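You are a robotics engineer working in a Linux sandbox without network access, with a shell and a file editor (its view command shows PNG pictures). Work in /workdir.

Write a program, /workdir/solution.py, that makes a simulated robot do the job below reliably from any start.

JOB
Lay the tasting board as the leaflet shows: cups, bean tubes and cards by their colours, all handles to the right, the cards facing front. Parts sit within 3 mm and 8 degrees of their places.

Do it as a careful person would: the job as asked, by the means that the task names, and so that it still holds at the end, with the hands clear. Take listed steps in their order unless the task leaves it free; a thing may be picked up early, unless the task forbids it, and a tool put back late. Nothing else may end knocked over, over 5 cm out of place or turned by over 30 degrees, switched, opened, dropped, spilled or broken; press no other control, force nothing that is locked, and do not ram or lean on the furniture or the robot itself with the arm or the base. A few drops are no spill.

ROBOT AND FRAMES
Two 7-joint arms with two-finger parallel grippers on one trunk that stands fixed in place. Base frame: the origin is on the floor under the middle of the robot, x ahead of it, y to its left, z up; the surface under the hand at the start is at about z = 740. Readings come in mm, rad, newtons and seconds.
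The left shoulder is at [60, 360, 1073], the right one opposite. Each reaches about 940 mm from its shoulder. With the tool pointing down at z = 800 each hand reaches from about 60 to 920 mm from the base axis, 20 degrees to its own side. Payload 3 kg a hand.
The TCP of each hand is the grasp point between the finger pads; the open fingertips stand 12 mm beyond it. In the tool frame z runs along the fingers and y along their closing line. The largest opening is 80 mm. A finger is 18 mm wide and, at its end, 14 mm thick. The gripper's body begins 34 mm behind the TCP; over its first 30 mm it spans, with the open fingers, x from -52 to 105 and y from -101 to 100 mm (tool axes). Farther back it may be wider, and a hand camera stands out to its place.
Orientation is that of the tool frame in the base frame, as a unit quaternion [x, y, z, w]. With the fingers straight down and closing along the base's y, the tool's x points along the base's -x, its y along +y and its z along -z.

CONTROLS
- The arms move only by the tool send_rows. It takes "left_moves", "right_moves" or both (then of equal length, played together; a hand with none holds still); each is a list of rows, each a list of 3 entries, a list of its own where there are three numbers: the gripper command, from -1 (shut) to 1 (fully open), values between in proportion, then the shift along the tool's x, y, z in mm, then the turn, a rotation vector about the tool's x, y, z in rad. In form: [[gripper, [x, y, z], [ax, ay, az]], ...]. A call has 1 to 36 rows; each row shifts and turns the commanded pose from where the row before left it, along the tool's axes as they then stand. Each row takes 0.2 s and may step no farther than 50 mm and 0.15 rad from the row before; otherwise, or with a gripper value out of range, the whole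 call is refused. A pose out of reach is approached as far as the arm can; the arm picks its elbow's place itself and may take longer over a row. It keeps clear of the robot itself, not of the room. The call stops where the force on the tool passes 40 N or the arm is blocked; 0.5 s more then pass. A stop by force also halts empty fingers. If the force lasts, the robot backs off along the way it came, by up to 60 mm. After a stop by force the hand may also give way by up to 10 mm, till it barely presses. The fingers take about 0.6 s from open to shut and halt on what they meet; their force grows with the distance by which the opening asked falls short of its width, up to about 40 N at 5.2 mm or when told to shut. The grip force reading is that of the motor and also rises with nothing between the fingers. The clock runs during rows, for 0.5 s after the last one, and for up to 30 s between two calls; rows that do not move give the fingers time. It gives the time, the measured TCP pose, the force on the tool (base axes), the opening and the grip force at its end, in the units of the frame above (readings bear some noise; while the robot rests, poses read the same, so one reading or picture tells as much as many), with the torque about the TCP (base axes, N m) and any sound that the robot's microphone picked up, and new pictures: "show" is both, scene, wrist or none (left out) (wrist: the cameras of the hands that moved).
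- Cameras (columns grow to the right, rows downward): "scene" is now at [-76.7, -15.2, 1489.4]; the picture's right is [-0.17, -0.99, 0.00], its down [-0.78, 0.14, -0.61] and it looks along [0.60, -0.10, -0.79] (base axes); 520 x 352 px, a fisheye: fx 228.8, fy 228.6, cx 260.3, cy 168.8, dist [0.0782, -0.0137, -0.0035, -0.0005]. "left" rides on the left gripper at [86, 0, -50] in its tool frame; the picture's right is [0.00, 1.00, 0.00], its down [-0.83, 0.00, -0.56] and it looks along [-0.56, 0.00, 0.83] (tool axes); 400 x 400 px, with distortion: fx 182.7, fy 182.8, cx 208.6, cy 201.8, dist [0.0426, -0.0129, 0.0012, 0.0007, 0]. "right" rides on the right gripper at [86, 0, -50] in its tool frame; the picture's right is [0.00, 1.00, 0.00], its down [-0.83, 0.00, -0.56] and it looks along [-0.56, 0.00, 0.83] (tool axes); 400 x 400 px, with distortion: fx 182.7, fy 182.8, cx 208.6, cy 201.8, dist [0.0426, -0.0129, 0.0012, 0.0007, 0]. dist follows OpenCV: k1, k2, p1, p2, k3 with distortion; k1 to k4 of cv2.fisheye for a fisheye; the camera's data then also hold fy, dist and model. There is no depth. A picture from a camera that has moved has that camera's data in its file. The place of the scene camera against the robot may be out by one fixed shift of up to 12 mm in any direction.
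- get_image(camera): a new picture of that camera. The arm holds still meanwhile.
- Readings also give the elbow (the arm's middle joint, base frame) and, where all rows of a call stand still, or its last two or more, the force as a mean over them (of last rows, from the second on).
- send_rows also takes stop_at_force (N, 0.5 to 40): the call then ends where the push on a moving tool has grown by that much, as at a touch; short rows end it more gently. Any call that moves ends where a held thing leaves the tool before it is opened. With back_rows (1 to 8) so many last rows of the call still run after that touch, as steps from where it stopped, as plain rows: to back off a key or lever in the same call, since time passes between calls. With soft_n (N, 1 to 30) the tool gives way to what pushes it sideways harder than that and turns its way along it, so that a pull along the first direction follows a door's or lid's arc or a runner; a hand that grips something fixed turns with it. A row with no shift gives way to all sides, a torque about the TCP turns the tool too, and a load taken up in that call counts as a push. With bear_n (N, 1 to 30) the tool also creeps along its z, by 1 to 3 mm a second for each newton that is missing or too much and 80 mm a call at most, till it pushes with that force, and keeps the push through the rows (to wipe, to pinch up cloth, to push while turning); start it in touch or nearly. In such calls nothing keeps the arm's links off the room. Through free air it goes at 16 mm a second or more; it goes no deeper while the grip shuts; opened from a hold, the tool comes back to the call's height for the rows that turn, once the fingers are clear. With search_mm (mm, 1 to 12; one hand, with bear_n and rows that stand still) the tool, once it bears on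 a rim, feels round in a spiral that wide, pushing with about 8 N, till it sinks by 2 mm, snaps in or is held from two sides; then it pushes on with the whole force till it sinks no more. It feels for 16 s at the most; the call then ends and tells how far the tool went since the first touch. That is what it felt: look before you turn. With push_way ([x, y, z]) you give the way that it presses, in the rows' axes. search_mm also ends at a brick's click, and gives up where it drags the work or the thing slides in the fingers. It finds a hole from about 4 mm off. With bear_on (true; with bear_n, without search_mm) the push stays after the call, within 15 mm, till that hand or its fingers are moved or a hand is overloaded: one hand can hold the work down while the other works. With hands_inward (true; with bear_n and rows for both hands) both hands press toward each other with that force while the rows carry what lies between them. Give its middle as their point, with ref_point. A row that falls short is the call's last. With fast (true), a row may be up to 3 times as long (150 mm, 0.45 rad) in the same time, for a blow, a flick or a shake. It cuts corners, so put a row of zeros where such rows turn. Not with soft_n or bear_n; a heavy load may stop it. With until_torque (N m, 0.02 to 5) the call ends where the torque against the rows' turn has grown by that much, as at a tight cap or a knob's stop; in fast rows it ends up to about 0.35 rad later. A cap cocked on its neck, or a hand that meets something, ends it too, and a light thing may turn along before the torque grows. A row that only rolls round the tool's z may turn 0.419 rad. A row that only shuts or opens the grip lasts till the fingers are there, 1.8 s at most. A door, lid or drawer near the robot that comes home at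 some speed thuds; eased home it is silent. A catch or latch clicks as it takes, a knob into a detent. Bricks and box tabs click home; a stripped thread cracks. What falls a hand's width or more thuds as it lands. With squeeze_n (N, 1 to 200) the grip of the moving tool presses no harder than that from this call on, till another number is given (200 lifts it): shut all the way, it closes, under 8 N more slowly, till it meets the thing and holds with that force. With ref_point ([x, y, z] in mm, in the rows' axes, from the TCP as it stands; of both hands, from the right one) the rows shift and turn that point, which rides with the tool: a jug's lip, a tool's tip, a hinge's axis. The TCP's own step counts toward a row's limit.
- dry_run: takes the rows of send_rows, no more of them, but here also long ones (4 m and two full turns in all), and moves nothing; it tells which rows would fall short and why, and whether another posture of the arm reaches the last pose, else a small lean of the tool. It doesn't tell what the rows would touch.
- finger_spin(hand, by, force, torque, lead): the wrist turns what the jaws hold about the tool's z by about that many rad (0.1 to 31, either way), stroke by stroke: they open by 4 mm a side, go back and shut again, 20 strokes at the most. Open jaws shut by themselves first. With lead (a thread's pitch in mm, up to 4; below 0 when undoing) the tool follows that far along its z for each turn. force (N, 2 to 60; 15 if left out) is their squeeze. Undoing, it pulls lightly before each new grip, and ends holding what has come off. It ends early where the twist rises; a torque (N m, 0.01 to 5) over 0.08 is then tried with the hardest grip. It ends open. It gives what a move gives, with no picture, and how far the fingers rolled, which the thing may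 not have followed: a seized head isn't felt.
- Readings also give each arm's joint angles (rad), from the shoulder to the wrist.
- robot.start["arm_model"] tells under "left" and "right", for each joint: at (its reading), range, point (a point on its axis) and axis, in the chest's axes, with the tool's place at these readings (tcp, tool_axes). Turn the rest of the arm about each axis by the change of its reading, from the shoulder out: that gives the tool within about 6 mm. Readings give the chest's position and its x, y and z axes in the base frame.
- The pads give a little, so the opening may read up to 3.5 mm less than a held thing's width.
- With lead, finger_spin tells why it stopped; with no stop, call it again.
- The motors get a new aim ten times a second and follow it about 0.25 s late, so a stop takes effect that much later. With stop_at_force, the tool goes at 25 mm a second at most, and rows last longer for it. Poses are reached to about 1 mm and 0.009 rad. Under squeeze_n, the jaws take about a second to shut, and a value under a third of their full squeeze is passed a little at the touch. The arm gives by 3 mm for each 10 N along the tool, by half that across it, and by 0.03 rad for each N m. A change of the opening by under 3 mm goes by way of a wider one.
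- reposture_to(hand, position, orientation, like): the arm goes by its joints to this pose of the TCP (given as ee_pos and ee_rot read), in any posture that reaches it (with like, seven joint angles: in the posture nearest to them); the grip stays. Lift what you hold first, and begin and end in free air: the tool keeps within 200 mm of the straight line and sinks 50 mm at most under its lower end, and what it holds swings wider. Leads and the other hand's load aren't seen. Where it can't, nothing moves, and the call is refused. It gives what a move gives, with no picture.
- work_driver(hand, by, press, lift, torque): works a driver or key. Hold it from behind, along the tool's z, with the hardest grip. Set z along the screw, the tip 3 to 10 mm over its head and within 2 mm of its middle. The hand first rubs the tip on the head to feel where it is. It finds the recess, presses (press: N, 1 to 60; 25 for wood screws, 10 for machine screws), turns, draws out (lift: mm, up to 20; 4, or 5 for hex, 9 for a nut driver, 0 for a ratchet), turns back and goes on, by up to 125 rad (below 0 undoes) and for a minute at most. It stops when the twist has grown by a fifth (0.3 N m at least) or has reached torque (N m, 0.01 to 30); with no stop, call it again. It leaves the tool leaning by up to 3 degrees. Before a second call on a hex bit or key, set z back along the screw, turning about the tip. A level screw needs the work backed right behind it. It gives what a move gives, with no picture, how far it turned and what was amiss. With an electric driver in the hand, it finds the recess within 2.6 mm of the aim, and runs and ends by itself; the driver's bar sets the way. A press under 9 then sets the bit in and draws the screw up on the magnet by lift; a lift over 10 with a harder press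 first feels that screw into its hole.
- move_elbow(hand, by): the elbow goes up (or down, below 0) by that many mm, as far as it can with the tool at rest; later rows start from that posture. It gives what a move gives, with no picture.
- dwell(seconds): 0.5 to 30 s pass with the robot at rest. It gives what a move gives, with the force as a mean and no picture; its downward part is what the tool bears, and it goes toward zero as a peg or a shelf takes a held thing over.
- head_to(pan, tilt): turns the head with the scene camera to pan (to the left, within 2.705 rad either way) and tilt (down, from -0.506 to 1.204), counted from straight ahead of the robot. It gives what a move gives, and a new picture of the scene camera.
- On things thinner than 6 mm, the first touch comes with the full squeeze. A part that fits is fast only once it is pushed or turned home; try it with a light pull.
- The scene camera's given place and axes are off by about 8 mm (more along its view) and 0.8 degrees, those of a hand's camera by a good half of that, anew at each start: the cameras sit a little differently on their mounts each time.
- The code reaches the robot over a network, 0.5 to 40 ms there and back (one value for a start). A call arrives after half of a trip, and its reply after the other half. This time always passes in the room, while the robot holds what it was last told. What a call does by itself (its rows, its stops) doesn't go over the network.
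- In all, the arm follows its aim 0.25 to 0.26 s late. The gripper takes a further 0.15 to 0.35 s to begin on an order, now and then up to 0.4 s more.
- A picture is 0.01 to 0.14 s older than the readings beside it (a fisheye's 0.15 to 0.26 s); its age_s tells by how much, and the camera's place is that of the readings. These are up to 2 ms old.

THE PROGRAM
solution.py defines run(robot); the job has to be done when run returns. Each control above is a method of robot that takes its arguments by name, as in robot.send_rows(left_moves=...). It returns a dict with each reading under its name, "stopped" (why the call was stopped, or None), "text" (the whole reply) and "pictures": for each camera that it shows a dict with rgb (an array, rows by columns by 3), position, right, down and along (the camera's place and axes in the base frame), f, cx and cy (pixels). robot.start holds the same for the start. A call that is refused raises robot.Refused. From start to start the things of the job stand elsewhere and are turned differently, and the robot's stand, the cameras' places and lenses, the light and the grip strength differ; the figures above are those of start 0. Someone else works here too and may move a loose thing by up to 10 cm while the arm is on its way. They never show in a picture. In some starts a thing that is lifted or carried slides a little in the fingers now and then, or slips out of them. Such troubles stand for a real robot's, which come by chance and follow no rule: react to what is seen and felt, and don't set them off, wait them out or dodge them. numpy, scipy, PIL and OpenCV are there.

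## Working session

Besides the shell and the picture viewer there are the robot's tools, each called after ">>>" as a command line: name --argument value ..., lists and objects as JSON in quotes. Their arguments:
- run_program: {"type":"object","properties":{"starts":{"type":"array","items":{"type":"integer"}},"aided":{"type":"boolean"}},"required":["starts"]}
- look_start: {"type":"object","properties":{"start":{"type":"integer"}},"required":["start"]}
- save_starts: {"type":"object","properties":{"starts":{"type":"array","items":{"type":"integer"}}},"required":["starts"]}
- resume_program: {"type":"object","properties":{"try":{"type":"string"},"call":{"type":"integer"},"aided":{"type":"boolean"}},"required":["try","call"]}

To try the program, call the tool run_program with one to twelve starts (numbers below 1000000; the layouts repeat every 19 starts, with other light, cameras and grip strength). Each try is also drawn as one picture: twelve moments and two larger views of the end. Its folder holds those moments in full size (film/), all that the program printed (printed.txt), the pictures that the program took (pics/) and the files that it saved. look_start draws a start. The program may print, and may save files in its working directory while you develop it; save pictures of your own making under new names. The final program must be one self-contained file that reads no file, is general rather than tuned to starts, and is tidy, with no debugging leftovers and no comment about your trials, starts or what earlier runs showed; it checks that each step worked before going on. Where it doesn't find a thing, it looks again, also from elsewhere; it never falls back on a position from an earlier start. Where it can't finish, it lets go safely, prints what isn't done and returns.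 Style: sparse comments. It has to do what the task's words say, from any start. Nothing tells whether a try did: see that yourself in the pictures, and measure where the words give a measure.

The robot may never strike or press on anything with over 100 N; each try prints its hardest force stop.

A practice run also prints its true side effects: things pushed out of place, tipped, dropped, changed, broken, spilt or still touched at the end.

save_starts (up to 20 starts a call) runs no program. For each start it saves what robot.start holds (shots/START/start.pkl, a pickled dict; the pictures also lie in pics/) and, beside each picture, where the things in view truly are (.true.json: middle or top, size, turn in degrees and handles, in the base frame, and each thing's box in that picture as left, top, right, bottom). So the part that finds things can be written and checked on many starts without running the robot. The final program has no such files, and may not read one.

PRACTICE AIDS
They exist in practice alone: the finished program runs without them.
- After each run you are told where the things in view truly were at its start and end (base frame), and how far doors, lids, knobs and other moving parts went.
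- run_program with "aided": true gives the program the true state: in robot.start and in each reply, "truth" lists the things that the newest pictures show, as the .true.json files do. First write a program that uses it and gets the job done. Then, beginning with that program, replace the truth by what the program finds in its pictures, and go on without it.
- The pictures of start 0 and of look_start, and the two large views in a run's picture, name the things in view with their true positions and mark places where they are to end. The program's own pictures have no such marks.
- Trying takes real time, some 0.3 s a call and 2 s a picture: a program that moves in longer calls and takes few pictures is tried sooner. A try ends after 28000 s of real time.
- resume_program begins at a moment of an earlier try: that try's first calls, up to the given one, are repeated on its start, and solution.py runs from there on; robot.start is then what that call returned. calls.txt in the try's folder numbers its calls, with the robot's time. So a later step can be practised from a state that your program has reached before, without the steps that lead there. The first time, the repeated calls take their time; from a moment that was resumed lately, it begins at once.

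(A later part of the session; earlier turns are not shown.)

>>> run_program --starts '[1,2,5,13]' --aided true

```text
start 1: the program ran to its end; ended at 524 s after 391 calls; force stops 0; side effects: none; picture: runs/011_start1/film.png
truly, at the start (base frame, mm): tasting board middle [556.0, 25.0, 752.0], turned -91.0 degrees; red origin card middle [527.0, -260.0, 779.0], turned -89.0 degrees; red bean tube middle [638.0, -338.0, 791.0], turned -89.0 degrees; small water glass middle [388.0, 31.0, 776.0], turned -65.0 degrees; red tasting cup middle [610.0, 394.0, 774.0], turned -70.0 degrees; tasting spoon middle [415.0, -399.0, 759.0], turned 1.0 degrees; green origin card middle [647.0, -259.0, 779.0], turned -89.0 degrees; green bean tube middle [428.0, -340.0, 791.0], turned -89.0 degrees; small water glass middle [709.0, 267.0, 784.0], turned 77.0 degrees; green tasting cup middle [421.0, 394.0, 774.0], turned -105.0 degrees; tasting spoon middle [533.0, -398.0, 759.0], turned 1.0 degrees; blue origin card middle [407.0, -261.0, 779.0], turned -89.0 degrees; blue bean tube middle [533.0, -339.0, 791.0], turned -89.0 degrees; small water glass middle [508.0, 517.0, 776.0], turned -62.0 degrees; blue tasting cup middle [520.0, 395.0, 774.0], turned -55.0 degrees; tasting spoon middle [651.0, -396.0, 759.0], turned 1.0 degrees
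truly, at the end (base frame, mm): tasting board middle [556.0, 25.0, 752.0], turned -91.0 degrees; red origin card middle [639.0, 159.0, 781.0], turned -91.0 degrees; red bean tube middle [544.0, -213.0, 758.0], turned 158.0 degrees; small water glass middle [585.0, -34.0, 790.0], turned -75.0 degrees; red tasting cup middle [520.0, 158.0, 780.0], turned -88.0 degrees; tasting spoon middle [415.0, -399.0, 759.0], turned 1.0 degrees; green origin card middle [639.0, 52.0, 781.0], turned -91.0 degrees; green bean tube middle [587.0, 25.0, 789.0], turned -91.0 degrees; small water glass middle [602.0, 86.0, 794.0], turned 74.0 degrees; green tasting cup middle [519.0, 51.0, 780.0], turned -91.0 degrees; tasting spoon middle [470.0, 54.0, 764.0], turned -91.0 degrees; blue origin card middle [636.0, -53.0, 787.0], turned -91.0 degrees; blue bean tube middle [585.0, -84.0, 789.0], turned -91.0 degrees; small water glass middle [590.0, 255.0, 778.0], turned 10.0 degrees; blue tasting cup middle [517.0, -57.0, 780.0], turned -91.0 degrees; tasting spoon middle [469.0, 160.0, 764.0], turned -90.0 degrees
ce [0.3, 1.0, 0.1] [0.8, 0.7, -0.4]
result [-1.3, 0.4, 0.1] 30.7 0
== dish blue left ((0, 0, 29), 0, 3.0, 0.0) cost 0.0 time 0.6 clock 317.8
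not in truth
not in truth
grip 48.6 47.8 23.6 [-1.1, -0.3, -0.2] [-0.9, 0.2, 0.4]
not in truth
not in truth
inhand [1.4, -0.1, 24.9] 0 48.6
not in truth
not in truth
inhand [-182.2, 532.7, 46.1] 0 48.6
SLID
put None [113.3, 319.2, -19.0] [0.2, -0.5, -0.2]
LYING {'name': 'red bean tube', 'centre': [544.0, -213.0, 758.0], 'size': [22.0, 22.0, 86.0], 'yaw': 158.0, 'tilt': 101, 'foot_top_z': [737.0, 778.0]}
not in truth
result [-530.7, 185.9, -5.9] -24.3 0
== red cup red left ((0, 0, 49), -15, 3.0, 0.0, 130) cost 1.3 time 0.6 clock 348.7
hover out of reach
LYING {'name': 'small water glass', 'centre': [590.0, 255.0, 778.0], 'size': [47.0, 46.0, 72.0], 'yaw': 10.0, 'tilt': 102, 'foot_top_z': [741.0, 816.0]}
grip 54.0 54.6 23.7 [-0.4, 1.2, 0.0] [-0.4, -0.2, -1.0]
inhand [2.4, -0.1, -1.5] 1 53.8
inhand [2.8, 0.1, -1.4] 1 53.8
SLID
put stopped in row 9 (left hand): the force  [0.0, 0.9, 2.7] [0.9, 0.3, -0.8]
result [-1.0, 0.2, 0.1] 2.7 0
OTHER MOVED glass [586.0, 73.0, 754.0] [602.0, 86.0, 758.0] 34
OTHER MOVED glass [588.0, 183.0, 754.0] [590.0, 255.0, 742.0] 102
== green cup green left ((0, 0, 49), -15, 3.0, 0.0, 150) cost 2.8 time 1.5 clock 383.1
grip 54.5 54.6 24.0 [-0.2, 0.4, 0.6] [0.5, 0.1, -1.1]
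inhand [1.0, -0.2, -0.2] 0 54.5
inhand [0.7, -0.2, 0.2] 0 54.5
put stopped in row 10 (left hand): the force [0.2, 0.7, 0.8] [-0.3, 0.3, 0.3]
result [-2.0, 1.0, 0.1] -0.3 0
== blue cup blue left ((0, 0, 41), -30, 3.0, 0.0, 310) cost 0.7 time 1.4 clock 413.8
grip 53.6 53.4 23.7 [-0.3, 0.5, -0.1] [0.3, 0.1, -1.3]
inhand [-0.0, -0.4, -0.2] 0 53.6
inhand [-0.1, -0.3, -0.0] 0 53.6
put stopped in row 10 (left hand): the force [1.0, 0.6, 2.6] [0.0, 0.8, -0.9]
result [-2.0, 0.3, 0.1] -0.3 0
spoon NO PLAN
== spoon green right ((37, 0, 3), 0, 10.0, 5, 180) cost 3.9 time 0.1 clock 445.5
grip 6.5 6.0 23.7 [-0.4, 0.3, -0.8] [-0.1, -0.9, 1.5]
inhand [12.4, 0.7, 1.9] 6 6.5
inhand [12.2, 1.2, 4.9] 11 6.5
SLID
put None [0.6, 1.1, -2.2] [0.3, -0.1, 0.3]
result [-0.9, 0.9, -0.2] -0.3 0
OTHER MOVED dish [708.0, 389.0, 748.0] [448.0, -359.0, 755.0] 27
== spoon red right ((37, 0, 3), 0, 10.0, 5, 180) cost 2.7 time 0.1 clock 481.0
grip 6.5 6.0 23.7 [0.2, 0.1, 0.2] [-0.5, -0.8, 1.6]
inhand [1.1, 1.1, -1.0] 5 6.5
inhand [0.9, 1.0, -0.8] 4 6.5
put stopped in row 4 (right hand): the force [-0.4, -0.2, 1.5] [-0.2, 0.0, -0.2]
result [1.1, -1.3, -0.2] 0.7 0

start 2: the program ran to its end; ended at 536 s after 363 calls; force stops 0; side effects: flight sugar broken; picture: runs/011_start2/film.png
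truly, at the start (base frame, mm): tasting board middle [469.0, -44.0, 752.0], turned -91.0 degrees; red origin card middle [482.0, -323.0, 779.0], turned -86.0 degrees; red bean tube middle [597.0, -395.0, 791.0], turned -86.0 degrees; small water glass middle [335.0, 265.0, 784.0], turned 37.0 degrees; red tasting cup middle [550.0, 365.0, 774.0], turned -70.0 degrees; tasting spoon middle [378.0, -468.0, 759.0], turned 4.0 degrees; green origin card middle [602.0, -315.0, 779.0], turned -86.0 degrees; green bean tube middle [388.0, -408.0, 791.0], turned -86.0 degrees; small water glass middle [521.0, 273.0, 784.0], turned 177.0 degrees; green tasting cup middle [361.0, 365.0, 774.0], turned -105.0 degrees; tasting spoon middle [496.0, -460.0, 759.0], turned 4.0 degrees; blue origin card middle [363.0, -330.0, 779.0], turned -86.0 degrees; blue bean tube middle [492.0, -401.0, 791.0], turned -86.0 degrees; small water glass middle [316.0, 94.0, 776.0], turned -80.0 degrees; blue tasting cup middle [460.0, 366.0, 774.0], turned -55.0 degrees; tasting spoon middle [614.0, -453.0, 759.0], turned 4.0 degrees
truly, at the end (base frame, mm): tasting board middle [469.0, -44.0, 752.0], turned -91.0 degrees; red origin card middle [553.0, 87.0, 787.0], turned -91.0 degrees; red bean tube middle [501.0, 64.0, 789.0], turned -93.0 degrees; small water glass middle [498.0, -101.0, 790.0], turned -1.0 degrees; red tasting cup middle [568.0, 438.0, 772.0], turned -67.0 degrees; tasting spoon middle [378.0, -468.0, 759.0], turned 4.0 degrees; green origin card middle [552.0, -18.0, 781.0], turned -91.0 degrees; green bean tube middle [499.0, -44.0, 789.0], turned -91.0 degrees; small water glass middle [500.0, 7.0, 790.0], turned 175.0 degrees; green tasting cup middle [431.0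, -18.0, 780.0], turned -91.0 degrees; tasting spoon middle [496.0, -460.0, 759.0], turned 4.0 degrees; blue origin card middle [549.0, -126.0, 781.0], turned -91.0 degrees; blue bean tube middle [497.0, -152.0, 789.0], turned -91.0 degrees; small water glass middle [503.0, 199.0, 762.0], turned 92.0 degrees; blue tasting cup middle [430.0, -126.0, 780.0], turned -91.0 degrees; tasting spoon middle [386.0, 95.0, 764.0], turned -90.0 degrees
result [-0.8, 0.2, 0.9] 90.0 0
== glass green left ((0, 0, 62), -15, 3.0, 0.0) cost 0.7 time 1.2 clock 275.2
grip 45.9 45.4 34.9 [-0.1, 0.1, -0.6] [0.3, -0.1, 0.6]
inhand [0.2, -0.1, -0.2] 0 45.9
inhand [0.2, -0.0, -0.1] 0 45.9
put stopped in row 12 (left hand): the force [0.5, 0.2, 1.0] [0.7, 0.6, -0.3]
result [0.2, -0.6, 0.9] -90.0 0
== glass red right ((0, 0, 56), -15, 3.0, 0.0) cost 0.9 time 0.9 clock 307.4
grip 44.6 44.8 35.3 [0.3, 0.0, -0.7] [0.3, 0.7, -1.3]
inhand [0.6, -0.7, -0.5] 0 44.6
inhand [0.0, 0.2, 0.0] 0 44.6
put stopped in row 10 (right hand): the forc [-0.2, 0.0, 1.0] [0.2, 0.1, 0.3]
result [0.2, 0.6, 0.9] 15.0 0
== dish blue left ((0, 0, 29), 0, 3.0, 0.0) cost 0.1 time 0.4 clock 337.7
grip 48.3 47.8 34.9 [0.9, 0.0, -0.2] [0.4, 0.6, -0.2]
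inhand [-0.5, 0.8, 0.4] 0 48.3
not in truth
not in truth
inhand [465.3, 279.4, 53.2] 0 48.2
SLID
put None [176.7, 287.4, -22.1] [0.0, -0.8, -1.0]
result [-9811.3, -8561.7, -60760.1] 24.0 47
== red cup red left ((0, 0, 45), 0, 3.0, 0.0, 50) cost 2.4 time 1.4 clock 380.5
hover out of reach
LYING {'name': 'small water glass', 'centre': [503.0, 199.0, 762.0], 'size': [47.0, 46.0, 72.0], 'yaw': 92.0, 'tilt': 87, 'foot_top_z': [734.0, 789.0]}
MOVED LATE [546.8, 373.9, 748.0] [564.3, 446.7, 746.0]
grip 0.2 54.0 27.4 [0.2, 0.3, -0.5] [0.3, 0.1, -2.3]
inhand [8.4, 75.2, 27.2] 15 0.2
inhand [135.4, 346.0, 43.3] 15 0.2
SLID
put None [0.0, -0.1, -4.2] [0.4, -0.6, -1.1]
result [-349.6, 125.3, -7.1] 24.0 15
OTHER MOVED glass [502.0, 114.0, 754.0] [503.0, 199.0, 726.0] 87
== green cup green left ((0, 0, 49), -15, 3.0, 0.0, 150) cost 4.0 time 2.0 clock 419.4
grip 54.5 54.6 34.7 [0.9, 0.4, -0.6] [-0.6, -0.3, -0.6]
inhand [0.1, 0.1, -0.3] 0 54.5
inhand [0.5, 0.6, -0.4] 0 54.5
put stopped in row 11 (left hand): the force [0.3, 0.4, 0.7] [-0.1, -0.1, -0.5]
result [-0.2, -0.2, 0.9] -0.0 0
== blue cup blue left ((0, 0, 41), -30, 3.0, 0.0, 310) cost 0.7 time 1.8 clock 452.2
grip 53.4 53.4 35.0 [-0.2, -0.6, -0.3] [-0.4, -0.3, -2.1]
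inhand [0.8, -0.9, 0.2] 0 53.4
inhand [0.0, -0.6, -0.2] 0 53.5
put stopped in row 11 (left hand): the force [0.7, 0.1, 0.9] [0.4, -0.1, 0.4]
result [-0.1, 0.6, 0.9] -0.0 0
spoon NO PLAN
spoon NO PLAN
== spoon red right ((10, 0, 3), 0, 10.0, -10, 0) cost 2.2 time 0.1 clock 483.7
grip 4.9 6.0 35.1 [-0.6, -0.3, 1.1] [-0.6, 0.4, 1.0]
inhand [-0.0, 0.2, -0.6] 12 4.9
inhand [0.1, 0.2, -0.1] 12 4.9
put stopped in row 3 (right hand): the force [0.5, -0.1, 4.6] [-0.7, 0.3, -0.1]
result [-0.9, 1.9, 0.7] 1.0 0

start 5: the program ran to its end; ended at 503 s after 361 calls; force stops 0; side effects: none; picture: runs/011_start5/film.png
truly, at the start (base frame, mm): tasting board middle [529.0, 24.0, 752.0], turned -91.0 degrees; red origin card middle [543.0, -246.0, 779.0], turned -92.0 degrees; red bean tube middle [670.0, -345.0, 791.0], turned -151.0 degrees; small water glass middle [743.0, 366.0, 776.0], turned -45.0 degrees; red tasting cup middle [590.0, 410.0, 774.0], turned -102.0 degrees; tasting spoon middle [426.0, -380.0, 759.0], turned -2.0 degrees; green origin card middle [663.0, -250.0, 779.0], turned -92.0 degrees; green bean tube middle [441.0, -321.0, 791.0], turned -92.0 degrees; small water glass middle [467.0, 312.0, 784.0], turned -176.0 degrees; green tasting cup middle [395.0, 410.0, 774.0], turned -104.0 degrees; tasting spoon middle [543.0, -384.0, 759.0], turned -2.0 degrees; blue origin card middle [423.0, -241.0, 779.0], turned -92.0 degrees; blue bean tube middle [546.0, -325.0, 791.0], turned -92.0 degrees; small water glass middle [574.0, 308.0, 784.0], turned 38.0 degrees; blue tasting cup middle [494.0, 413.0, 774.0], turned -54.0 degrees; tasting spoon middle [661.0, -388.0, 759.0], turned -2.0 degrees
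truly, at the end (base frame, mm): tasting board middle [529.0, 24.0, 752.0], turned -91.0 degrees; red origin card middle [612.0, 160.0, 781.0], turned -91.0 degrees; red bean tube middle [560.0, 132.0, 789.0], turned -156.0 degrees; small water glass middle [558.0, -34.0, 790.0], turned -46.0 degrees; red tasting cup middle [499.0, 161.0, 780.0], turned -40.0 degrees; tasting spoon middle [424.0, -382.0, 759.0], turned -1.0 degrees; green origin card middle [611.0, 52.0, 781.0], turned -91.0 degrees; green bean tube middle [558.0, 23.0, 789.0], turned -91.0 degrees; small water glass middle [559.0, 74.0, 790.0], turned -165.0 degrees; green tasting cup middle [491.0, 49.0, 780.0], turned -91.0 degrees; tasting spoon middle [441.0, 54.0, 764.0], turned -90.0 degrees; blue origin card middle [610.0, -57.0, 781.0], turned -90.0 degrees; blue bean tube middle [558.0, -84.0, 789.0], turned -91.0 degrees; small water glass middle [552.0, 245.0, 762.0], turned -89.0 degrees; blue tasting cup middle [413.0, 391.0, 768.0], turned -112.0 degrees; tasting spoon middle [443.0, 161.0, 764.0], turned -91.0 degrees
 in truth
not in truth
inhand [-0.4, 0.3, 24.3] 0 48.4
not in truth
not in truth
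inhand [-150.7, 454.0, 39.3] 0 48.4
SLID
put None [81.2, 239.5, -13.1] [0.6, -0.1, -0.9]
not in truth
result [-452.8, 152.0, -5.4] 1.5 0
OTHER MOVED spoon [426.0, -380.0, 756.2] [424.0, -382.0, 756.2] 0
== red cup red left ((0, 0, 45), 0, 3.0, 0.0, 50) cost 2.1 time 0.9 clock 351.1
hover out of reach
LYING {'name': 'small water glass', 'centre': [552.0, 245.0, 762.0], 'size': [47.0, 46.0, 72.0], 'yaw': -89.0, 'tilt': 87, 'foot_top_z': [728.0, 795.0]}
MOVED LATE [592.0, 419.3, 748.0] [584.8, 445.0, 748.0]
grip 6.0 54.0 30.4 [0.0, 0.1, 0.9] [1.4, -0.8, 3.8]
inhand [35.0, 0.5, 0.4] 0 6.0
inhand [35.5, 0.7, 0.5] 0 6.0
SLID
put stopped in row 12 (left hand): the force [0.4, 0.1, 0.4] [-0.1, 0.7, -0.9]
result [-0.5, 0.2, 0.6] 50.5 0
OTHER MOVED glass [560.0, 182.0, 754.0] [552.0, 245.0, 726.0] 87
== green cup green left ((0, 0, 49), -15, 3.0, 0.0, 150) cost 2.8 time 1.7 clock 382.6
grip 54.7 54.6 30.4 [0.2, 0.3, 0.4] [1.1, 0.8, -0.9]
inhand [-0.2, 0.2, -0.1] 0 54.7
inhand [0.1, 0.6, -0.6] 0 54.7
put stopped in row 12 (left hand): the force [0.0, 0.3, 0.4] [0.1, -0.1, -0.7]
result [0.1, 0.6, 0.6] -0.5 0
== blue cup blue left ((0, 0, 41), -30, 3.0, 0.0, 310) cost 0.7 time 0.9 clock 412.1
grip 54.0 53.4 29.9 [0.0, -0.2, 0.0] [0.1, 0.8, -0.8]
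inhand [-0.8, -0.9, -0.2] 0 54.0
carry stopped in row 9 (left hand): the held thing left the tool; the commanded pose is now the measured one  turn about the tool's z of: [2.618, -2.967]
chest position: [0.5, -1.8, 1073.1]
chest axes: [[1.0, -0.0003, -0.0004], [0.0003, 1.0, 0.0017], [0.0004, -0.0017, 1.0]]
head pan, tilt: [-0.007, 0.864]
stopped in row 9 (left hand): the held thing left the tool; the commanded pose is now the measured one 0.0 [416.6, 399.8, 742.0] 76
spoon NO PLAN
== spoon green right ((37, 0, 3), 0, 10.0, 5, 180) cost 4.2 time 0.1 clock 430.5
grip 6.7 6.0 29.9 [0.4, 1.2, 0.3] [-0.1, -0.3, 0.2]
inhand [-0.4, -0.1, -0.9] 3 6.7
inhand [3.2, 0.5, 0.6] 4 6.7
SLID
put stopped in row 4 (right hand): the force [-0.3, 0.3, 2.8] [0.3, 0.3, -0.8]
result [-0.9, -0.5, 0.3] 0.5 0
OTHER MOVED dish [645.0, 312.0, 748.0] [413.0, -352.0, 752.0] 12
== spoon red right ((37, 0, 3), 0, 10.0, 10, 180) cost 2.7 time 0.1 clock 463.4
grip 6.9 6.0 29.7 [-0.1, 0.4, 0.1] [1.2, -0.6, 1.1]
inhand [-0.0, -0.2, -0.8] 13 6.9
inhand [0.2, -0.0, -0.8] 13 6.9
put stopped in row 4 (right hand): the force [-0.1, 0.4, 4.1] [0.9, -0.8, 1.1]
result [0.1, 0.5, 0.3] -0.5 0

start 13: the program ran to its end; ended at 561 s after 394 calls; force stops 0; side effects: none; picture: runs/011_start13/film.png
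truly, at the start (base frame, mm): tasting board middle [530.0, 118.0, 752.0], turned 98.0 degrees; red origin card middle [475.0, -164.0, 779.0], turned -93.0 degrees; red bean tube middle [581.0, -248.0, 791.0], turned -93.0 degrees; small water glass middle [334.0, 236.0, 776.0], turned -109.0 degrees; red tasting cup middle [560.0, 494.0, 774.0], turned -70.0 degrees; tasting spoon middle [356.0, -297.0, 759.0], turned -3.0 degrees; green origin card middle [595.0, -169.0, 779.0], turned -93.0 degrees; green bean tube middle [371.0, -238.0, 791.0], turned -93.0 degrees; small water glass middle [719.0, 493.0, 776.0], turned -139.0 degrees; green tasting cup middle [371.0, 494.0, 774.0], turned -105.0 degrees; tasting spoon middle [474.0, -302.0, 759.0], turned -3.0 degrees; blue origin card middle [355.0, -159.0, 779.0], turned -93.0 degrees; blue bean tube middle [476.0, -243.0, 791.0], turned -93.0 degrees; small water glass middle [343.0, 76.0, 776.0], turned 118.0 degrees; blue tasting cup middle [470.0, 495.0, 774.0], turned -55.0 degrees; tasting spoon middle [591.0, -307.0, 759.0], turned -3.0 degrees
truly, at the end (base frame, mm): tasting board middle [530.0, 118.0, 752.0], turned 98.0 degrees; red origin card middle [467.0, -27.0, 781.0], turned 97.0 degrees; red bean tube middle [514.0, 6.0, 789.0], turned -96.0 degrees; small water glass middle [493.0, 172.0, 790.0], turned -127.0 degrees; red tasting cup middle [586.0, -8.0, 780.0], turned 96.0 degrees; tasting spoon middle [604.0, 211.0, 764.0], turned 98.0 degrees; green origin card middle [453.0, 79.0, 781.0], turned 98.0 degrees; green bean tube middle [500.0, 115.0, 789.0], turned -82.0 degrees; small water glass middle [507.0, 66.0, 790.0], turned -142.0 degrees; green tasting cup middle [571.0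, 98.0, 780.0], turned 97.0 degrees; tasting spoon middle [474.0, -302.0, 759.0], turned -3.0 degrees; blue origin card middle [438.0, 188.0, 781.0], turned 98.0 degrees; blue bean tube middle [486.0, 221.0, 789.0], turned -97.0 degrees; small water glass middle [521.0, -41.0, 790.0], turned 114.0 degrees; blue tasting cup middle [557.0, 206.0, 780.0], turned 98.0 degrees; tasting spoon middle [635.0, -2.0, 764.0], turned 98.0 degrees
 0.6] 135.3 0
== glass green left ((0, 0, 56), 0, 3.0, 0.0) cost 0.3 time 0.4 clock 296.1
grip 44.8 44.8 23.3 [-0.6, -0.4, -0.4] [0.2, 0.5, -1.6]
inhand [-0.6, 0.3, -0.5] 0 44.8
inhand [-0.1, 0.6, -0.1] 0 44.8
put stopped in row 11 (left hand): the force [-0.3, -0.8, 0.7] [-0.9, 0.3, 0.0]
result [-1.1, 0.3, 0.6] 120.3 0
== glass red left ((0, 0, 56), -15, 3.0, 0.0) cost 0.5 time 1.2 clock 328.8
grip 45.3 44.8 23.3 [1.3, -0.6, 0.7] [-0.5, 0.6, 0.9]
inhand [0.4, 0.4, 0.6] 0 45.3
inhand [0.1, 0.0, -0.4] 0 45.3
put stopped in row 13 (left hand): the force [-0.1, -0.8, 0.8] [-0.2, -0.3, -0.2]
result [0.0, 0.6, 0.6] 16.3 0
== dish blue left ((0, 0, 29), -30, 3.0, 0.0) cost 0.5 time 0.8 clock 357.9
grip 48.9 47.8 23.1 [0.4, -0.3, -0.2] [0.9, -1.2, 1.0]
inhand [-0.0, -1.0, 0.6] 0 48.9
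inhand [-0.6, -1.1, 0.1] 0 48.9
put stopped in row 12 (left hand): the force [-0.4, 0.3, 0.6] [0.5, -0.6, 1.3]
result [-1.2, 0.2, 0.6] 119.3 0
== red cup red left ((0, 0, 45), 0, 3.0, 0.0, 50) cost 1.8 time 0.7 clock 386.9
grip 54.0 54.0 23.0 [-1.0, 0.3, -1.2] [-0.4, 0.2, -0.2]
inhand [0.5, 0.7, -0.1] 0 54.0
inhand [-0.0, 0.2, -1.1] 0 53.7
put stopped in row 10 (left hand): the force [0.3, -0.4, 2.8] [0.0, -2.5, -0.3]
result [-2.4, 0.2, 0.6] -1.7 0
== green cup green left ((0, 0, 45), -40, 3.0, 0.0, 230) cost 2.7 time 0.9 clock 415.4
grip 54.3 54.0 23.1 [0.1, -0.1, -1.0] [-0.5, 1.0, 4.1]
inhand [0.5, -0.5, -0.5] 0 54.3
inhand [3.2, -0.3, -2.1] 3 54.1
SLID
put stopped in row 7 (left hand): the force  [0.1, -0.9, 9.0] [0.0, -2.4, 0.7]
result [-2.4, 0.6, 0.6] -0.7 0
== blue cup blue left ((0, 0, 41), -30, 3.0, 0.0, 310) cost 1.1 time 1.2 clock 453.5
grip 54.0 53.4 22.4 [-0.9, 1.1, -0.1] [-0.4, -0.4, 2.5]
inhand [-0.5, -0.8, -0.2] 0 54.0
inhand [-0.2, -1.2, -0.2] 1 54.0
put stopped in row 10 (left hand): the force [-0.8, -1.6, 2.5] [0.5, -2.7, 0.4]
result [-1.5, -0.1, 0.6] 0.3 0
== spoon blue left ((37, 0, 3), 0, 10.0, 5, 180) cost 3.6 time 0.2 clock 484.8
grip 7.0 6.0 22.7 [-0.3, 0.7, 0.0] [1.0, 0.4, 0.4]
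inhand [-0.2, 0.1, -0.8] 3 7.0
inhand [0.7, -0.5, -0.8] 3 7.0
put stopped in row 5 (left hand): the force  [-0.6, -0.9, 3.5] [-0.1, -0.3, 0.6]
result [0.7, 1.7, 0.3] 0.3 0
spoon NO PLAN
== spoon red right ((37, 0, 3), 0, 10.0, 0, 0) cost 7.4 time 0.1 clock 518.1
grip 6.8 6.0 22.9 [-0.3, -1.0, -0.4] [-0.8, -0.5, -1.1]
inhand [-0.9, -0.7, 1.2] 1 6.8
inhand [-1.2, -0.2, 0.3] 1 6.8
put stopped in row 4 (right hand): the force [0.1, 0.1, 3.5] [0.2, -0.6, -0.4]
result [1.5, -0.6, 0.3] 0.3 0
```

```bash
cd /workdir && for s in 1 2 5 13; do echo "#### $s"; grep -v "^{" runs/011_start$s/printed.txt | grep -v "not in truth" | awk '/^==/{printf "\n%s |", substr($0,1,75); next} /^grip/{printf " g %s/%s", $2,$4; next} /^inhand/{printf " ih %s%s%s t%s", $2,$3,$4,$5; next} /^put/{sub(/^put/,""); sub(/stopped in row/,"r"); sub(/\(.*hand\): the forc.? ?/,""); split($0,a,"]"); printf " put%s]", a[1]; next} {printf " %s", substr($0,1,110)}' | cut -c1-330; echo; done
```

```text
#### 1
 board [555.7, 24.1, 763.9] -90.7 95.9 [556.0, 25.0, 752.0] -91.0 added dish [708.0, 389.0, 748.0]
== red card red right ((0, 0, 50), 0, 3.0, 0.0, 180) cost 1.6 time 0.1 cloc | g 1.8/24.2 ih [-0.6,0.5,0.1] t0 ih [-0.0,-0.3,0.0] t0 put r 14 [0.2, -0.3, -0.0] result [0.1, -0.3, 0.1] -0.3 0
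== green card green right ((0, 0, 50), 0, 3.0, 0.0, 180) cost 0.7 time 0.1  | g 1.9/24.1 ih [-0.3,-0.5,0.4] t0 ih [-0.8,-0.3,0.2] t0 put r 15 [0.1, 0.3, 0.4] result [-0.9, 0.9, 0.1] -0.3 0
== blue card blue right ((0, 0, 50), -15, 3.0, 0.0, 180) cost 1.1 time 0.1  | g 2.2/24.3 ih [0.3,0.0,-0.0] t0 ih [0.3,0.0,0.5] t0 put r 5 [-0.3, -0.7, 14.0] result [-3.9, -0.8, 6.1] -0.3 14
== red tube red right ((0, 0, 62), 0, 3.0, 0.0) cost 0.1 time 0.6 clock 153 | g 21.5/23.9 ih [1.0,0.6,-0.4] t0 LYING {'name': 'red bean tube', 'centre': [544.0, -213.0, 758.0], 'size': [22.0, 22.0, 86.0], 'yaw': 157.0, 't carry stopped in row 12 (right hand): the held thing left the tool; the commanded pose is now the measured o
== green tube green right ((0, 0, 62), -15, 3.0, 0.0) cost 0.1 time 1.0 clo | g 21.8/23.9 ih [0.6,0.2,0.4] t0 ih [0.1,0.3,-0.1] t0 put r 17 [1.1, 0.6, 0.1] result [-1.3, 1.3, 0.1] -0.3 0
== blue tube blue right ((0, 0, 62), -15, 3.0, 0.0) cost 0.1 time 1.2 clock | g 20.8/23.9 ih [0.6,0.7,0.7] t0 ih [0.9,0.8,0.3] t0 put r 18 [1.5, 0.2, 0.3] result [-0.3, 0.6, 0.1] -0.3 0
== glass blue right ((0, 0, 56), 0, 3.0, 0.0) cost 0.7 time 1.1 clock 232.6 | g 45.3/24.1 ih [-0.0,-1.6,0.1] t1 ih [0.6,-1.3,-0.4] t1 put r 10 [-0.1, 0.3, 2.0] result [-0.3, -0.0, 0.1] 15.7 0
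== glass green left ((0, 0, 56), 0, 3.0, 0.0) cost 0.2 time 0.6 clock 258.3 | g 45.7/23.8 ih [0.2,-0.6,-0.6] t0 ih [0.1,-1.0,-0.3] t0 put r 12 [0.8, 0.4, -0.1] result [0.7, -0.3, 0.1] 165.7 0
== glass red left ((0, 0, 56), -15, 3.0, 0.0) cost 0.1 time 0.6 clock 288.4 | g 46.1/23.5 ih [0.6,0.6,-0.5] t0 ih [-0.4,0.5,-0.5] t0 put r 12 [0.3, 1.0, 0.1] result [-1.3, 0.4, 0.1] 30.7 0
== dish blue left ((0, 0, 29), 0, 3.0, 0.0) cost 0.0 time 0.6 clock 317.8 | g 48.6/23.6 ih [1.4,-0.1,24.9] t0 ih [-182.2,532.7,46.1] t0 SLID put None [113.3, 319.2, -19.0] LYING {'name': 'red bean tube', 'centre': [544.0, -213.0, 758.0], 'size': [22.0, 22.0, 86.0], 'yaw': 158.0, 't result [-530.7, 185.9, -5.9] -24.3 0
== red cup red left ((0, 0, 49), -15, 3.0, 0.0, 130) cost 1.3 time 0.6 cloc | hover out of reach LYING {'name': 'small water glass', 'centre': [590.0, 255.0, 778.0], 'size': [47.0, 46.0, 72.0], 'yaw': 10.0,  g 54.0/23.7 ih [2.4,-0.1,-1.5] t1 ih [2.8,0.1,-1.4] t1 SLID put r 9  [0.0, 0.9, 2.7] result [-1.0, 0.2, 0.1] 2.7 0 OTHER M
== green cup green left ((0, 0, 49), -15, 3.0, 0.0, 150) cost 2.8 time 1.5  | g 54.5/24.0 ih [1.0,-0.2,-0.2] t0 ih [0.7,-0.2,0.2] t0 put r 10 [0.2, 0.7, 0.8] result [-2.0, 1.0, 0.1] -0.3 0
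== blue cup blue left ((0, 0, 41), -30, 3.0, 0.0, 310) cost 0.7 time 1.4 cl | g 53.6/23.7 ih [-0.0,-0.4,-0.2] t0 ih [-0.1,-0.3,-0.0] t0 put r 10 [1.0, 0.6, 2.6] result [-2.0, 0.3, 0.1] -0.3 0 spoon NO PLAN
== spoon green right ((37, 0, 3), 0, 10.0, 5, 180) cost 3.9 time 0.1 clock  | g 6.5/23.7 ih [12.4,0.7,1.9] t6 ih [12.2,1.2,4.9] t11 SLID put None [0.6, 1.1, -2.2] result [-0.9, 0.9, -0.2] -0.3 0 OTHER MOVED dish [708.0, 389.0, 748.0] [448.0, -359.0, 755.0] 27
== spoon red right ((37, 0, 3), 0, 10.0, 5, 180) cost 2.7 time 0.1 clock 48 | g 6.5/23.7 ih [1.1,1.1,-1.0] t5 ih [0.9,1.0,-0.8] t4 put r 4 [-0.4, -0.2, 1.5] result [1.1, -1.3, -0.2] 0.7 0

#### 2
 cal out of reach board [468.8, -43.3, 763.1] -91.0 98.8 [469.0, -44.0, 752.0] -91.0 added dish [712.0, 254.0, 740.0]
== red card red right ((0, 0, 50), -30, 3.0, 0.0, 180) cost 1.1 time 0.1 cl | g 1.9/34.7 ih [0.1,-0.4,-0.7] t0 ih [-0.0,0.2,-0.1] t0 put r 5 [0.1, 0.4, 14.4] result [4.3, 0.0, 6.9] -0.0 14
== green card green right ((0, 0, 50), -15, 3.0, 0.0, 180) cost 0.8 time 0. | g 2.0/34.5 ih [0.2,0.2,0.5] t0 ih [0.2,0.1,0.2] t0 put r 14 [0.2, -0.6, 1.3] result [1.3, -0.2, 0.9] -0.0 2
== blue card blue left ((0, 0, 50), 0, 3.0, 0.0, 0) cost 1.9 time 0.1 clock | g 1.5/34.7 ih [0.0,-0.3,-0.1] t0 ih [-0.2,-0.0,0.1] t0 put r 13 [0.4, -0.8, 1.0] result [1.4, -0.4, 0.9] -0.0 0
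== red tube red right ((0, 0, 62), -15, 3.0, 0.0) cost 0.1 time 0.6 clock 1 | g 21.2/34.7 ih [-0.3,-0.3,-0.1] t0 ih [-0.8,-0.2,0.2] t0 put r 14 [0.2, -0.1, 1.1] result [0.2, 0.4, 0.9] -0.0 0
== green tube green right ((0, 0, 62), -15, 3.0, 0.0) cost 0.2 time 0.7 clo | g 20.9/34.7 ih [-0.0,0.0,-0.3] t0 ih [0.6,-0.6,0.2] t0 put r 15 [1.1, -0.3, 0.9] result [0.2, 0.2, 0.9] -0.0 0
== blue tube blue right ((0, 0, 62), -15, 3.0, 0.0) cost 0.1 time 0.9 clock | g 20.9/35.4 ih [-0.2,-0.2,-0.1] t0 ih [-0.3,0.3,-0.4] t0 put r 17 [0.1, -0.1, 0.7] result [0.2, 0.0, 0.9] -0.0 0
== glass blue right ((0, 0, 56), 0, 3.0, 0.0) cost 1.6 time 0.9 clock 248.2 | g 45.7/35.1 ih [0.1,0.1,0.0] t0 ih [0.2,0.6,-0.2] t0 put r 10 [0.6, -0.0, 0.8] result [-0.8, 0.2, 0.9] 90.0 0
== glass green left ((0, 0, 62), -15, 3.0, 0.0) cost 0.7 time 1.2 clock 275 | g 45.9/34.9 ih [0.2,-0.1,-0.2] t0 ih [0.2,-0.0,-0.1] t0 put r 12 [0.5, 0.2, 1.0] result [0.2, -0.6, 0.9] -90.0 0
== glass red right ((0, 0, 56), -15, 3.0, 0.0) cost 0.9 time 0.9 clock 307. | g 44.6/35.3 ih [0.6,-0.7,-0.5] t0 ih [0.0,0.2,0.0] t0 put r 10 [-0.2, 0.0, 1.0] result [0.2, 0.6, 0.9] 15.0 0
== dish blue left ((0, 0, 29), 0, 3.0, 0.0) cost 0.1 time 0.4 clock 337.7 | g 48.3/34.9 ih [-0.5,0.8,0.4] t0 ih [465.3,279.4,53.2] t0 SLID put None [176.7, 287.4, -22.1] result [-9811.3, -8561.7, -60760.1] 24.0 47
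== red cup red left ((0, 0, 45), 0, 3.0, 0.0, 50) cost 2.4 time 1.4 clock 3 | hover out of reach LYING {'name': 'small water glass', 'centre': [503.0, 199.0, 762.0], 'size': [47.0, 46.0, 72.0], 'yaw': 92.0,  MOVED LATE [546.8, 373.9, 748.0] [564.3, 446.7, 746.0] g 0.2/27.4 ih [8.4,75.2,27.2] t15 ih [135.4,346.0,43.3] t15 SLID pu
== green cup green left ((0, 0, 49), -15, 3.0, 0.0, 150) cost 4.0 time 2.0  | g 54.5/34.7 ih [0.1,0.1,-0.3] t0 ih [0.5,0.6,-0.4] t0 put r 11 [0.3, 0.4, 0.7] result [-0.2, -0.2, 0.9] -0.0 0
== blue cup blue left ((0, 0, 41), -30, 3.0, 0.0, 310) cost 0.7 time 1.8 cl | g 53.4/35.0 ih [0.8,-0.9,0.2] t0 ih [0.0,-0.6,-0.2] t0 put r 11 [0.7, 0.1, 0.9] result [-0.1, 0.6, 0.9] -0.0 0 spoon NO PLAN spoon NO PLAN
== spoon red right ((10, 0, 3), 0, 10.0, -10, 0) cost 2.2 time 0.1 clock 48 | g 4.9/35.1 ih [-0.0,0.2,-0.6] t12 ih [0.1,0.2,-0.1] t12 put r 3 [0.5, -0.1, 4.6] result [-0.9, 1.9, 0.7] 1.0 0

#### 5
 board [528.2, 24.2, 763.4] -90.5 97.5 [529.0, 24.0, 752.0] -91.0 added dish [645.0, 312.0, 748.0]
== red card red right ((0, 0, 50), 0, 3.0, 0.0, 180) cost 1.2 time 0.1 cloc | g 2.0/29.8 ih [-0.4,1.3,-0.0] t0 ih [-0.7,1.8,0.5] t0 put r 14 [0.9, -0.3, 0.5] result [-0.5, 0.5, 0.6] -0.5 0
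== green card green right ((0, 0, 50), 0, 3.0, 0.0, 180) cost 0.7 time 0.1  | g 2.0/30.2 ih [-0.5,0.3,-0.6] t0 ih [-0.5,-0.5,-0.2] t0 put r 10 [0.1, -0.1, 7.1] result [-0.5, 0.5, 0.6] -0.5 0
== blue card blue right ((0, 0, 50), -15, 3.0, 0.0, 180) cost 0.9 time 0.1  | g 1.9/29.1 ih [-0.3,-0.4,0.4] t0 ih [0.5,-0.7,0.3] t1 put r 14 [0.7, -0.2, 0.4] result [0.5, 0.5, 0.6] 0.5 0
== red tube red right ((0, 0, 62), 0, 3.0, 0.0) cost 0.0 time 0.7 clock 155 | g 21.2/30.1 ih [1.3,-0.6,0.0] t0 ih [1.2,-0.2,0.1] t0 put r 7 [1.2, -0.2, 15.2] result [1.0, 0.8, 0.6] -59.5 0
== green tube green right ((0, 0, 62), -15, 3.0, 0.0) cost 0.1 time 1.0 clo | g 21.0/29.9 ih [0.7,1.1,0.3] t1 ih [1.2,1.5,-0.4] t1 put r 17 [0.2, -1.3, 0.9] result [1.0, -0.2, 0.6] -0.5 0
== blue tube blue right ((0, 0, 62), -15, 3.0, 0.0) cost 0.1 time 1.0 clock | g 20.9/30.1 ih [1.2,-0.5,0.3] t0 ih [0.9,-0.5,0.7] t0 put r 7 [1.1, -0.5, 15.5] result [-0.0, 0.8, 0.6] -0.5 0
== glass blue left ((0, 0, 56), 0, 3.0, 0.0) cost 0.1 time 0.5 clock 238.1 | g 44.6/29.7 ih [0.1,0.1,-0.2] t0 ih [0.3,0.0,-0.0] t0 put r 11 [-0.1, 0.5, 0.5] result [-0.0, 0.3, 0.6] 44.5 0
== glass green left ((0, 0, 62), -15, 3.0, 0.0) cost 0.7 time 1.2 clock 266 | g 45.9/30.1 ih [0.0,0.6,0.0] t0 ih [0.2,0.3,-0.5] t0 put r 12 [0.8, 0.0, 0.4] result [-0.0, 0.3, 0.6] -74.5 0
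== glass red left ((0, 0, 56), -15, 3.0, 0.0) cost 0.5 time 1.0 clock 294.9 | g 45.0/29.8 ih [-0.5,-0.7,0.1] t0 ih [-0.3,-0.1,-0.3] t0 put r 12 [0.2, 0.1, 1.0] result [-0.0, 0.3, 0.6] 135.5 0
== dish blue left ((0, 0, 29), 0, 3.0, 0.0) cost 0.1 time 0.6 clock 318.8 | g 48.4/30.1 ih [-0.4,0.3,24.3] t0 ih [-150.7,454.0,39.3] t0 SLID put None [81.2, 239.5, -13.1] result [-452.8, 152.0, -5.4] 1.5 0 OTHER MOVED spoon [426.0, -380.0, 756.2] [424.0, -382.0, 756.2] 0
== red cup red left ((0, 0, 45), 0, 3.0, 0.0, 50) cost 2.1 time 0.9 clock 3 | hover out of reach LYING {'name': 'small water glass', 'centre': [552.0, 245.0, 762.0], 'size': [47.0, 46.0, 72.0], 'yaw': -89.0, MOVED LATE [592.0, 419.3, 748.0] [584.8, 445.0, 748.0] g 6.0/30.4 ih [35.0,0.5,0.4] t0 ih [35.5,0.7,0.5] t0 SLID put r 12 
== green cup green left ((0, 0, 49), -15, 3.0, 0.0, 150) cost 2.8 time 1.7  | g 54.7/30.4 ih [-0.2,0.2,-0.1] t0 ih [0.1,0.6,-0.6] t0 put r 12 [0.0, 0.3, 0.4] result [0.1, 0.6, 0.6] -0.5 0
== blue cup blue left ((0, 0, 41), -30, 3.0, 0.0, 310) cost 0.7 time 0.9 cl | g 54.0/29.9 ih [-0.8,-0.9,-0.2] t0 carry stopped in row 9 (left hand): the held thing left the tool; the commanded pose is now the measured one   chest position: [0.5, -1.8, 1073.1] chest axes: [[1.0, -0.0003, -0.0004], [0.0003, 1.0, 0.0017], [0.0004, 
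== spoon green right ((37, 0, 3), 0, 10.0, 5, 180) cost 4.2 time 0.1 clock  | g 6.7/29.9 ih [-0.4,-0.1,-0.9] t3 ih [3.2,0.5,0.6] t4 SLID put r 4 [-0.3, 0.3, 2.8] result [-0.9, -0.5, 0.3] 0.5 0 OTHER MOVED dish [645.0, 312.0, 748.0] [413.0, -352.0, 752.0] 12
== spoon red right ((37, 0, 3), 0, 10.0, 10, 180) cost 2.7 time 0.1 clock 4 | g 6.9/29.7 ih [-0.0,-0.2,-0.8] t13 ih [0.2,-0.0,-0.8] t13 put r 4 [-0.1, 0.4, 4.1] result [0.1, 0.5, 0.3] -0.5 0

#### 13
 cal out of reach board [530.2, 119.6, 763.4] 97.7 96.9 [530.0, 118.0, 752.0] 98.0 added dish [320.0, 320.0, 740.0]
== red card red right ((0, 0, 50), -30, 3.0, 0.0, 180) cost 1.6 time 0.1 cl | g 2.1/22.7 ih [-0.4,-0.1,-0.3] t0 ih [0.5,-0.5,-0.3] t0 put r 14 [0.5, -0.4, 0.5] result [-0.9, 0.2, 0.6] -0.7 0
== green card green right ((0, 0, 50), -15, 3.0, 0.0, 180) cost 1.8 time 0. | g 1.7/22.6 ih [-0.0,-0.8,0.2] t0 ih [0.1,0.2,-0.3] t0 put r 7 [0.7, -0.6, 12.4] result [-2.0, -0.1, 0.6] 0.3 0
== blue card blue left ((0, 0, 50), -30, 3.0, 0.0, 270) cost 2.0 time 0.1 c | g 59.4/22.8 ih [-0.1,0.5,-0.8] t0 ih [-3.2,0.2,5.2] t0 SLID put r 16 [0.4, -0.2, 1.0] result [-0.9, 0.4, 0.6] 0.3 0
== red tube red right ((0, 0, 62), -15, 3.0, 0.0) cost 0.1 time 1.1 clock 1 | g 21.4/22.9 ih [-0.7,0.5,0.3] t0 ih [-0.7,0.7,-0.1] t0 put r 6 [-0.0, -1.0, 16.1] result [-2.5, 1.2, 0.6] 166.3 0
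== green tube green right ((0, 0, 62), -15, 3.0, 0.0) cost 0.2 time 1.0 clo | g 20.9/23.3 ih [-0.5,0.9,-0.8] t1 ih [0.4,0.9,-0.9] t1 put r 6 [-0.9, 0.2, 16.7] result [-0.6, 0.6, 0.6] -179.7 0
== blue tube blue right ((0, 0, 62), -15, 3.0, 0.0) cost 0.1 time 1.0 clock | g 20.8/22.7 ih [-0.1,0.1,-0.5] t0 ih [-0.3,-0.4,0.3] t0 put r 7 [0.6, -0.3, 15.7] result [-1.6, 0.3, 0.6] 165.3 0
== glass blue right ((0, 0, 56), 0, 3.0, 0.0) cost 1.2 time 1.0 clock 268.8 | g 46.1/23.3 ih [-0.3,-0.8,-0.1] t0 ih [0.2,-0.3,0.2] t0 put r 12 [0.2, -0.4, 0.4] result [-1.1, -0.1, 0.6] 135.3 0
== glass green left ((0, 0, 56), 0, 3.0, 0.0) cost 0.3 time 0.4 clock 296.1 | g 44.8/23.3 ih [-0.6,0.3,-0.5] t0 ih [-0.1,0.6,-0.1] t0 put r 11 [-0.3, -0.8, 0.7] result [-1.1, 0.3, 0.6] 120.3 0
== glass red left ((0, 0, 56), -15, 3.0, 0.0) cost 0.5 time 1.2 clock 328.8 | g 45.3/23.3 ih [0.4,0.4,0.6] t0 ih [0.1,0.0,-0.4] t0 put r 13 [-0.1, -0.8, 0.8] result [0.0, 0.6, 0.6] 16.3 0
== dish blue left ((0, 0, 29), -30, 3.0, 0.0) cost 0.5 time 0.8 clock 357.9 | g 48.9/23.1 ih [-0.0,-1.0,0.6] t0 ih [-0.6,-1.1,0.1] t0 put r 12 [-0.4, 0.3, 0.6] result [-1.2, 0.2, 0.6] 119.3 0
== red cup red left ((0, 0, 45), 0, 3.0, 0.0, 50) cost 1.8 time 0.7 clock 3 | g 54.0/23.0 ih [0.5,0.7,-0.1] t0 ih [-0.0,0.2,-1.1] t0 put r 10 [0.3, -0.4, 2.8] result [-2.4, 0.2, 0.6] -1.7 0
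== green cup green left ((0, 0, 45), -40, 3.0, 0.0, 230) cost 2.7 time 0.9  | g 54.3/23.1 ih [0.5,-0.5,-0.5] t0 ih [3.2,-0.3,-2.1] t3 SLID put r 7  [0.1, -0.9, 9.0] result [-2.4, 0.6, 0.6] -0.7 0
== blue cup blue left ((0, 0, 41), -30, 3.0, 0.0, 310) cost 1.1 time 1.2 cl | g 54.0/22.4 ih [-0.5,-0.8,-0.2] t0 ih [-0.2,-1.2,-0.2] t1 put r 10 [-0.8, -1.6, 2.5] result [-1.5, -0.1, 0.6] 0.3 0
== spoon blue left ((37, 0, 3), 0, 10.0, 5, 180) cost 3.6 time 0.2 clock 48 | g 7.0/22.7 ih [-0.2,0.1,-0.8] t3 ih [0.7,-0.5,-0.8] t3 put r 5  [-0.6, -0.9, 3.5] result [0.7, 1.7, 0.3] 0.3 0 spoon NO PLAN
== spoon red right ((37, 0, 3), 0, 10.0, 0, 0) cost 7.4 time 0.1 clock 518. | g 6.8/22.9 ih [-0.9,-0.7,1.2] t1 ih [-1.2,-0.2,0.3] t1 put r 4 [0.1, 0.1, 3.5] result [1.5, -0.6, 0.3] 0.3 0
```

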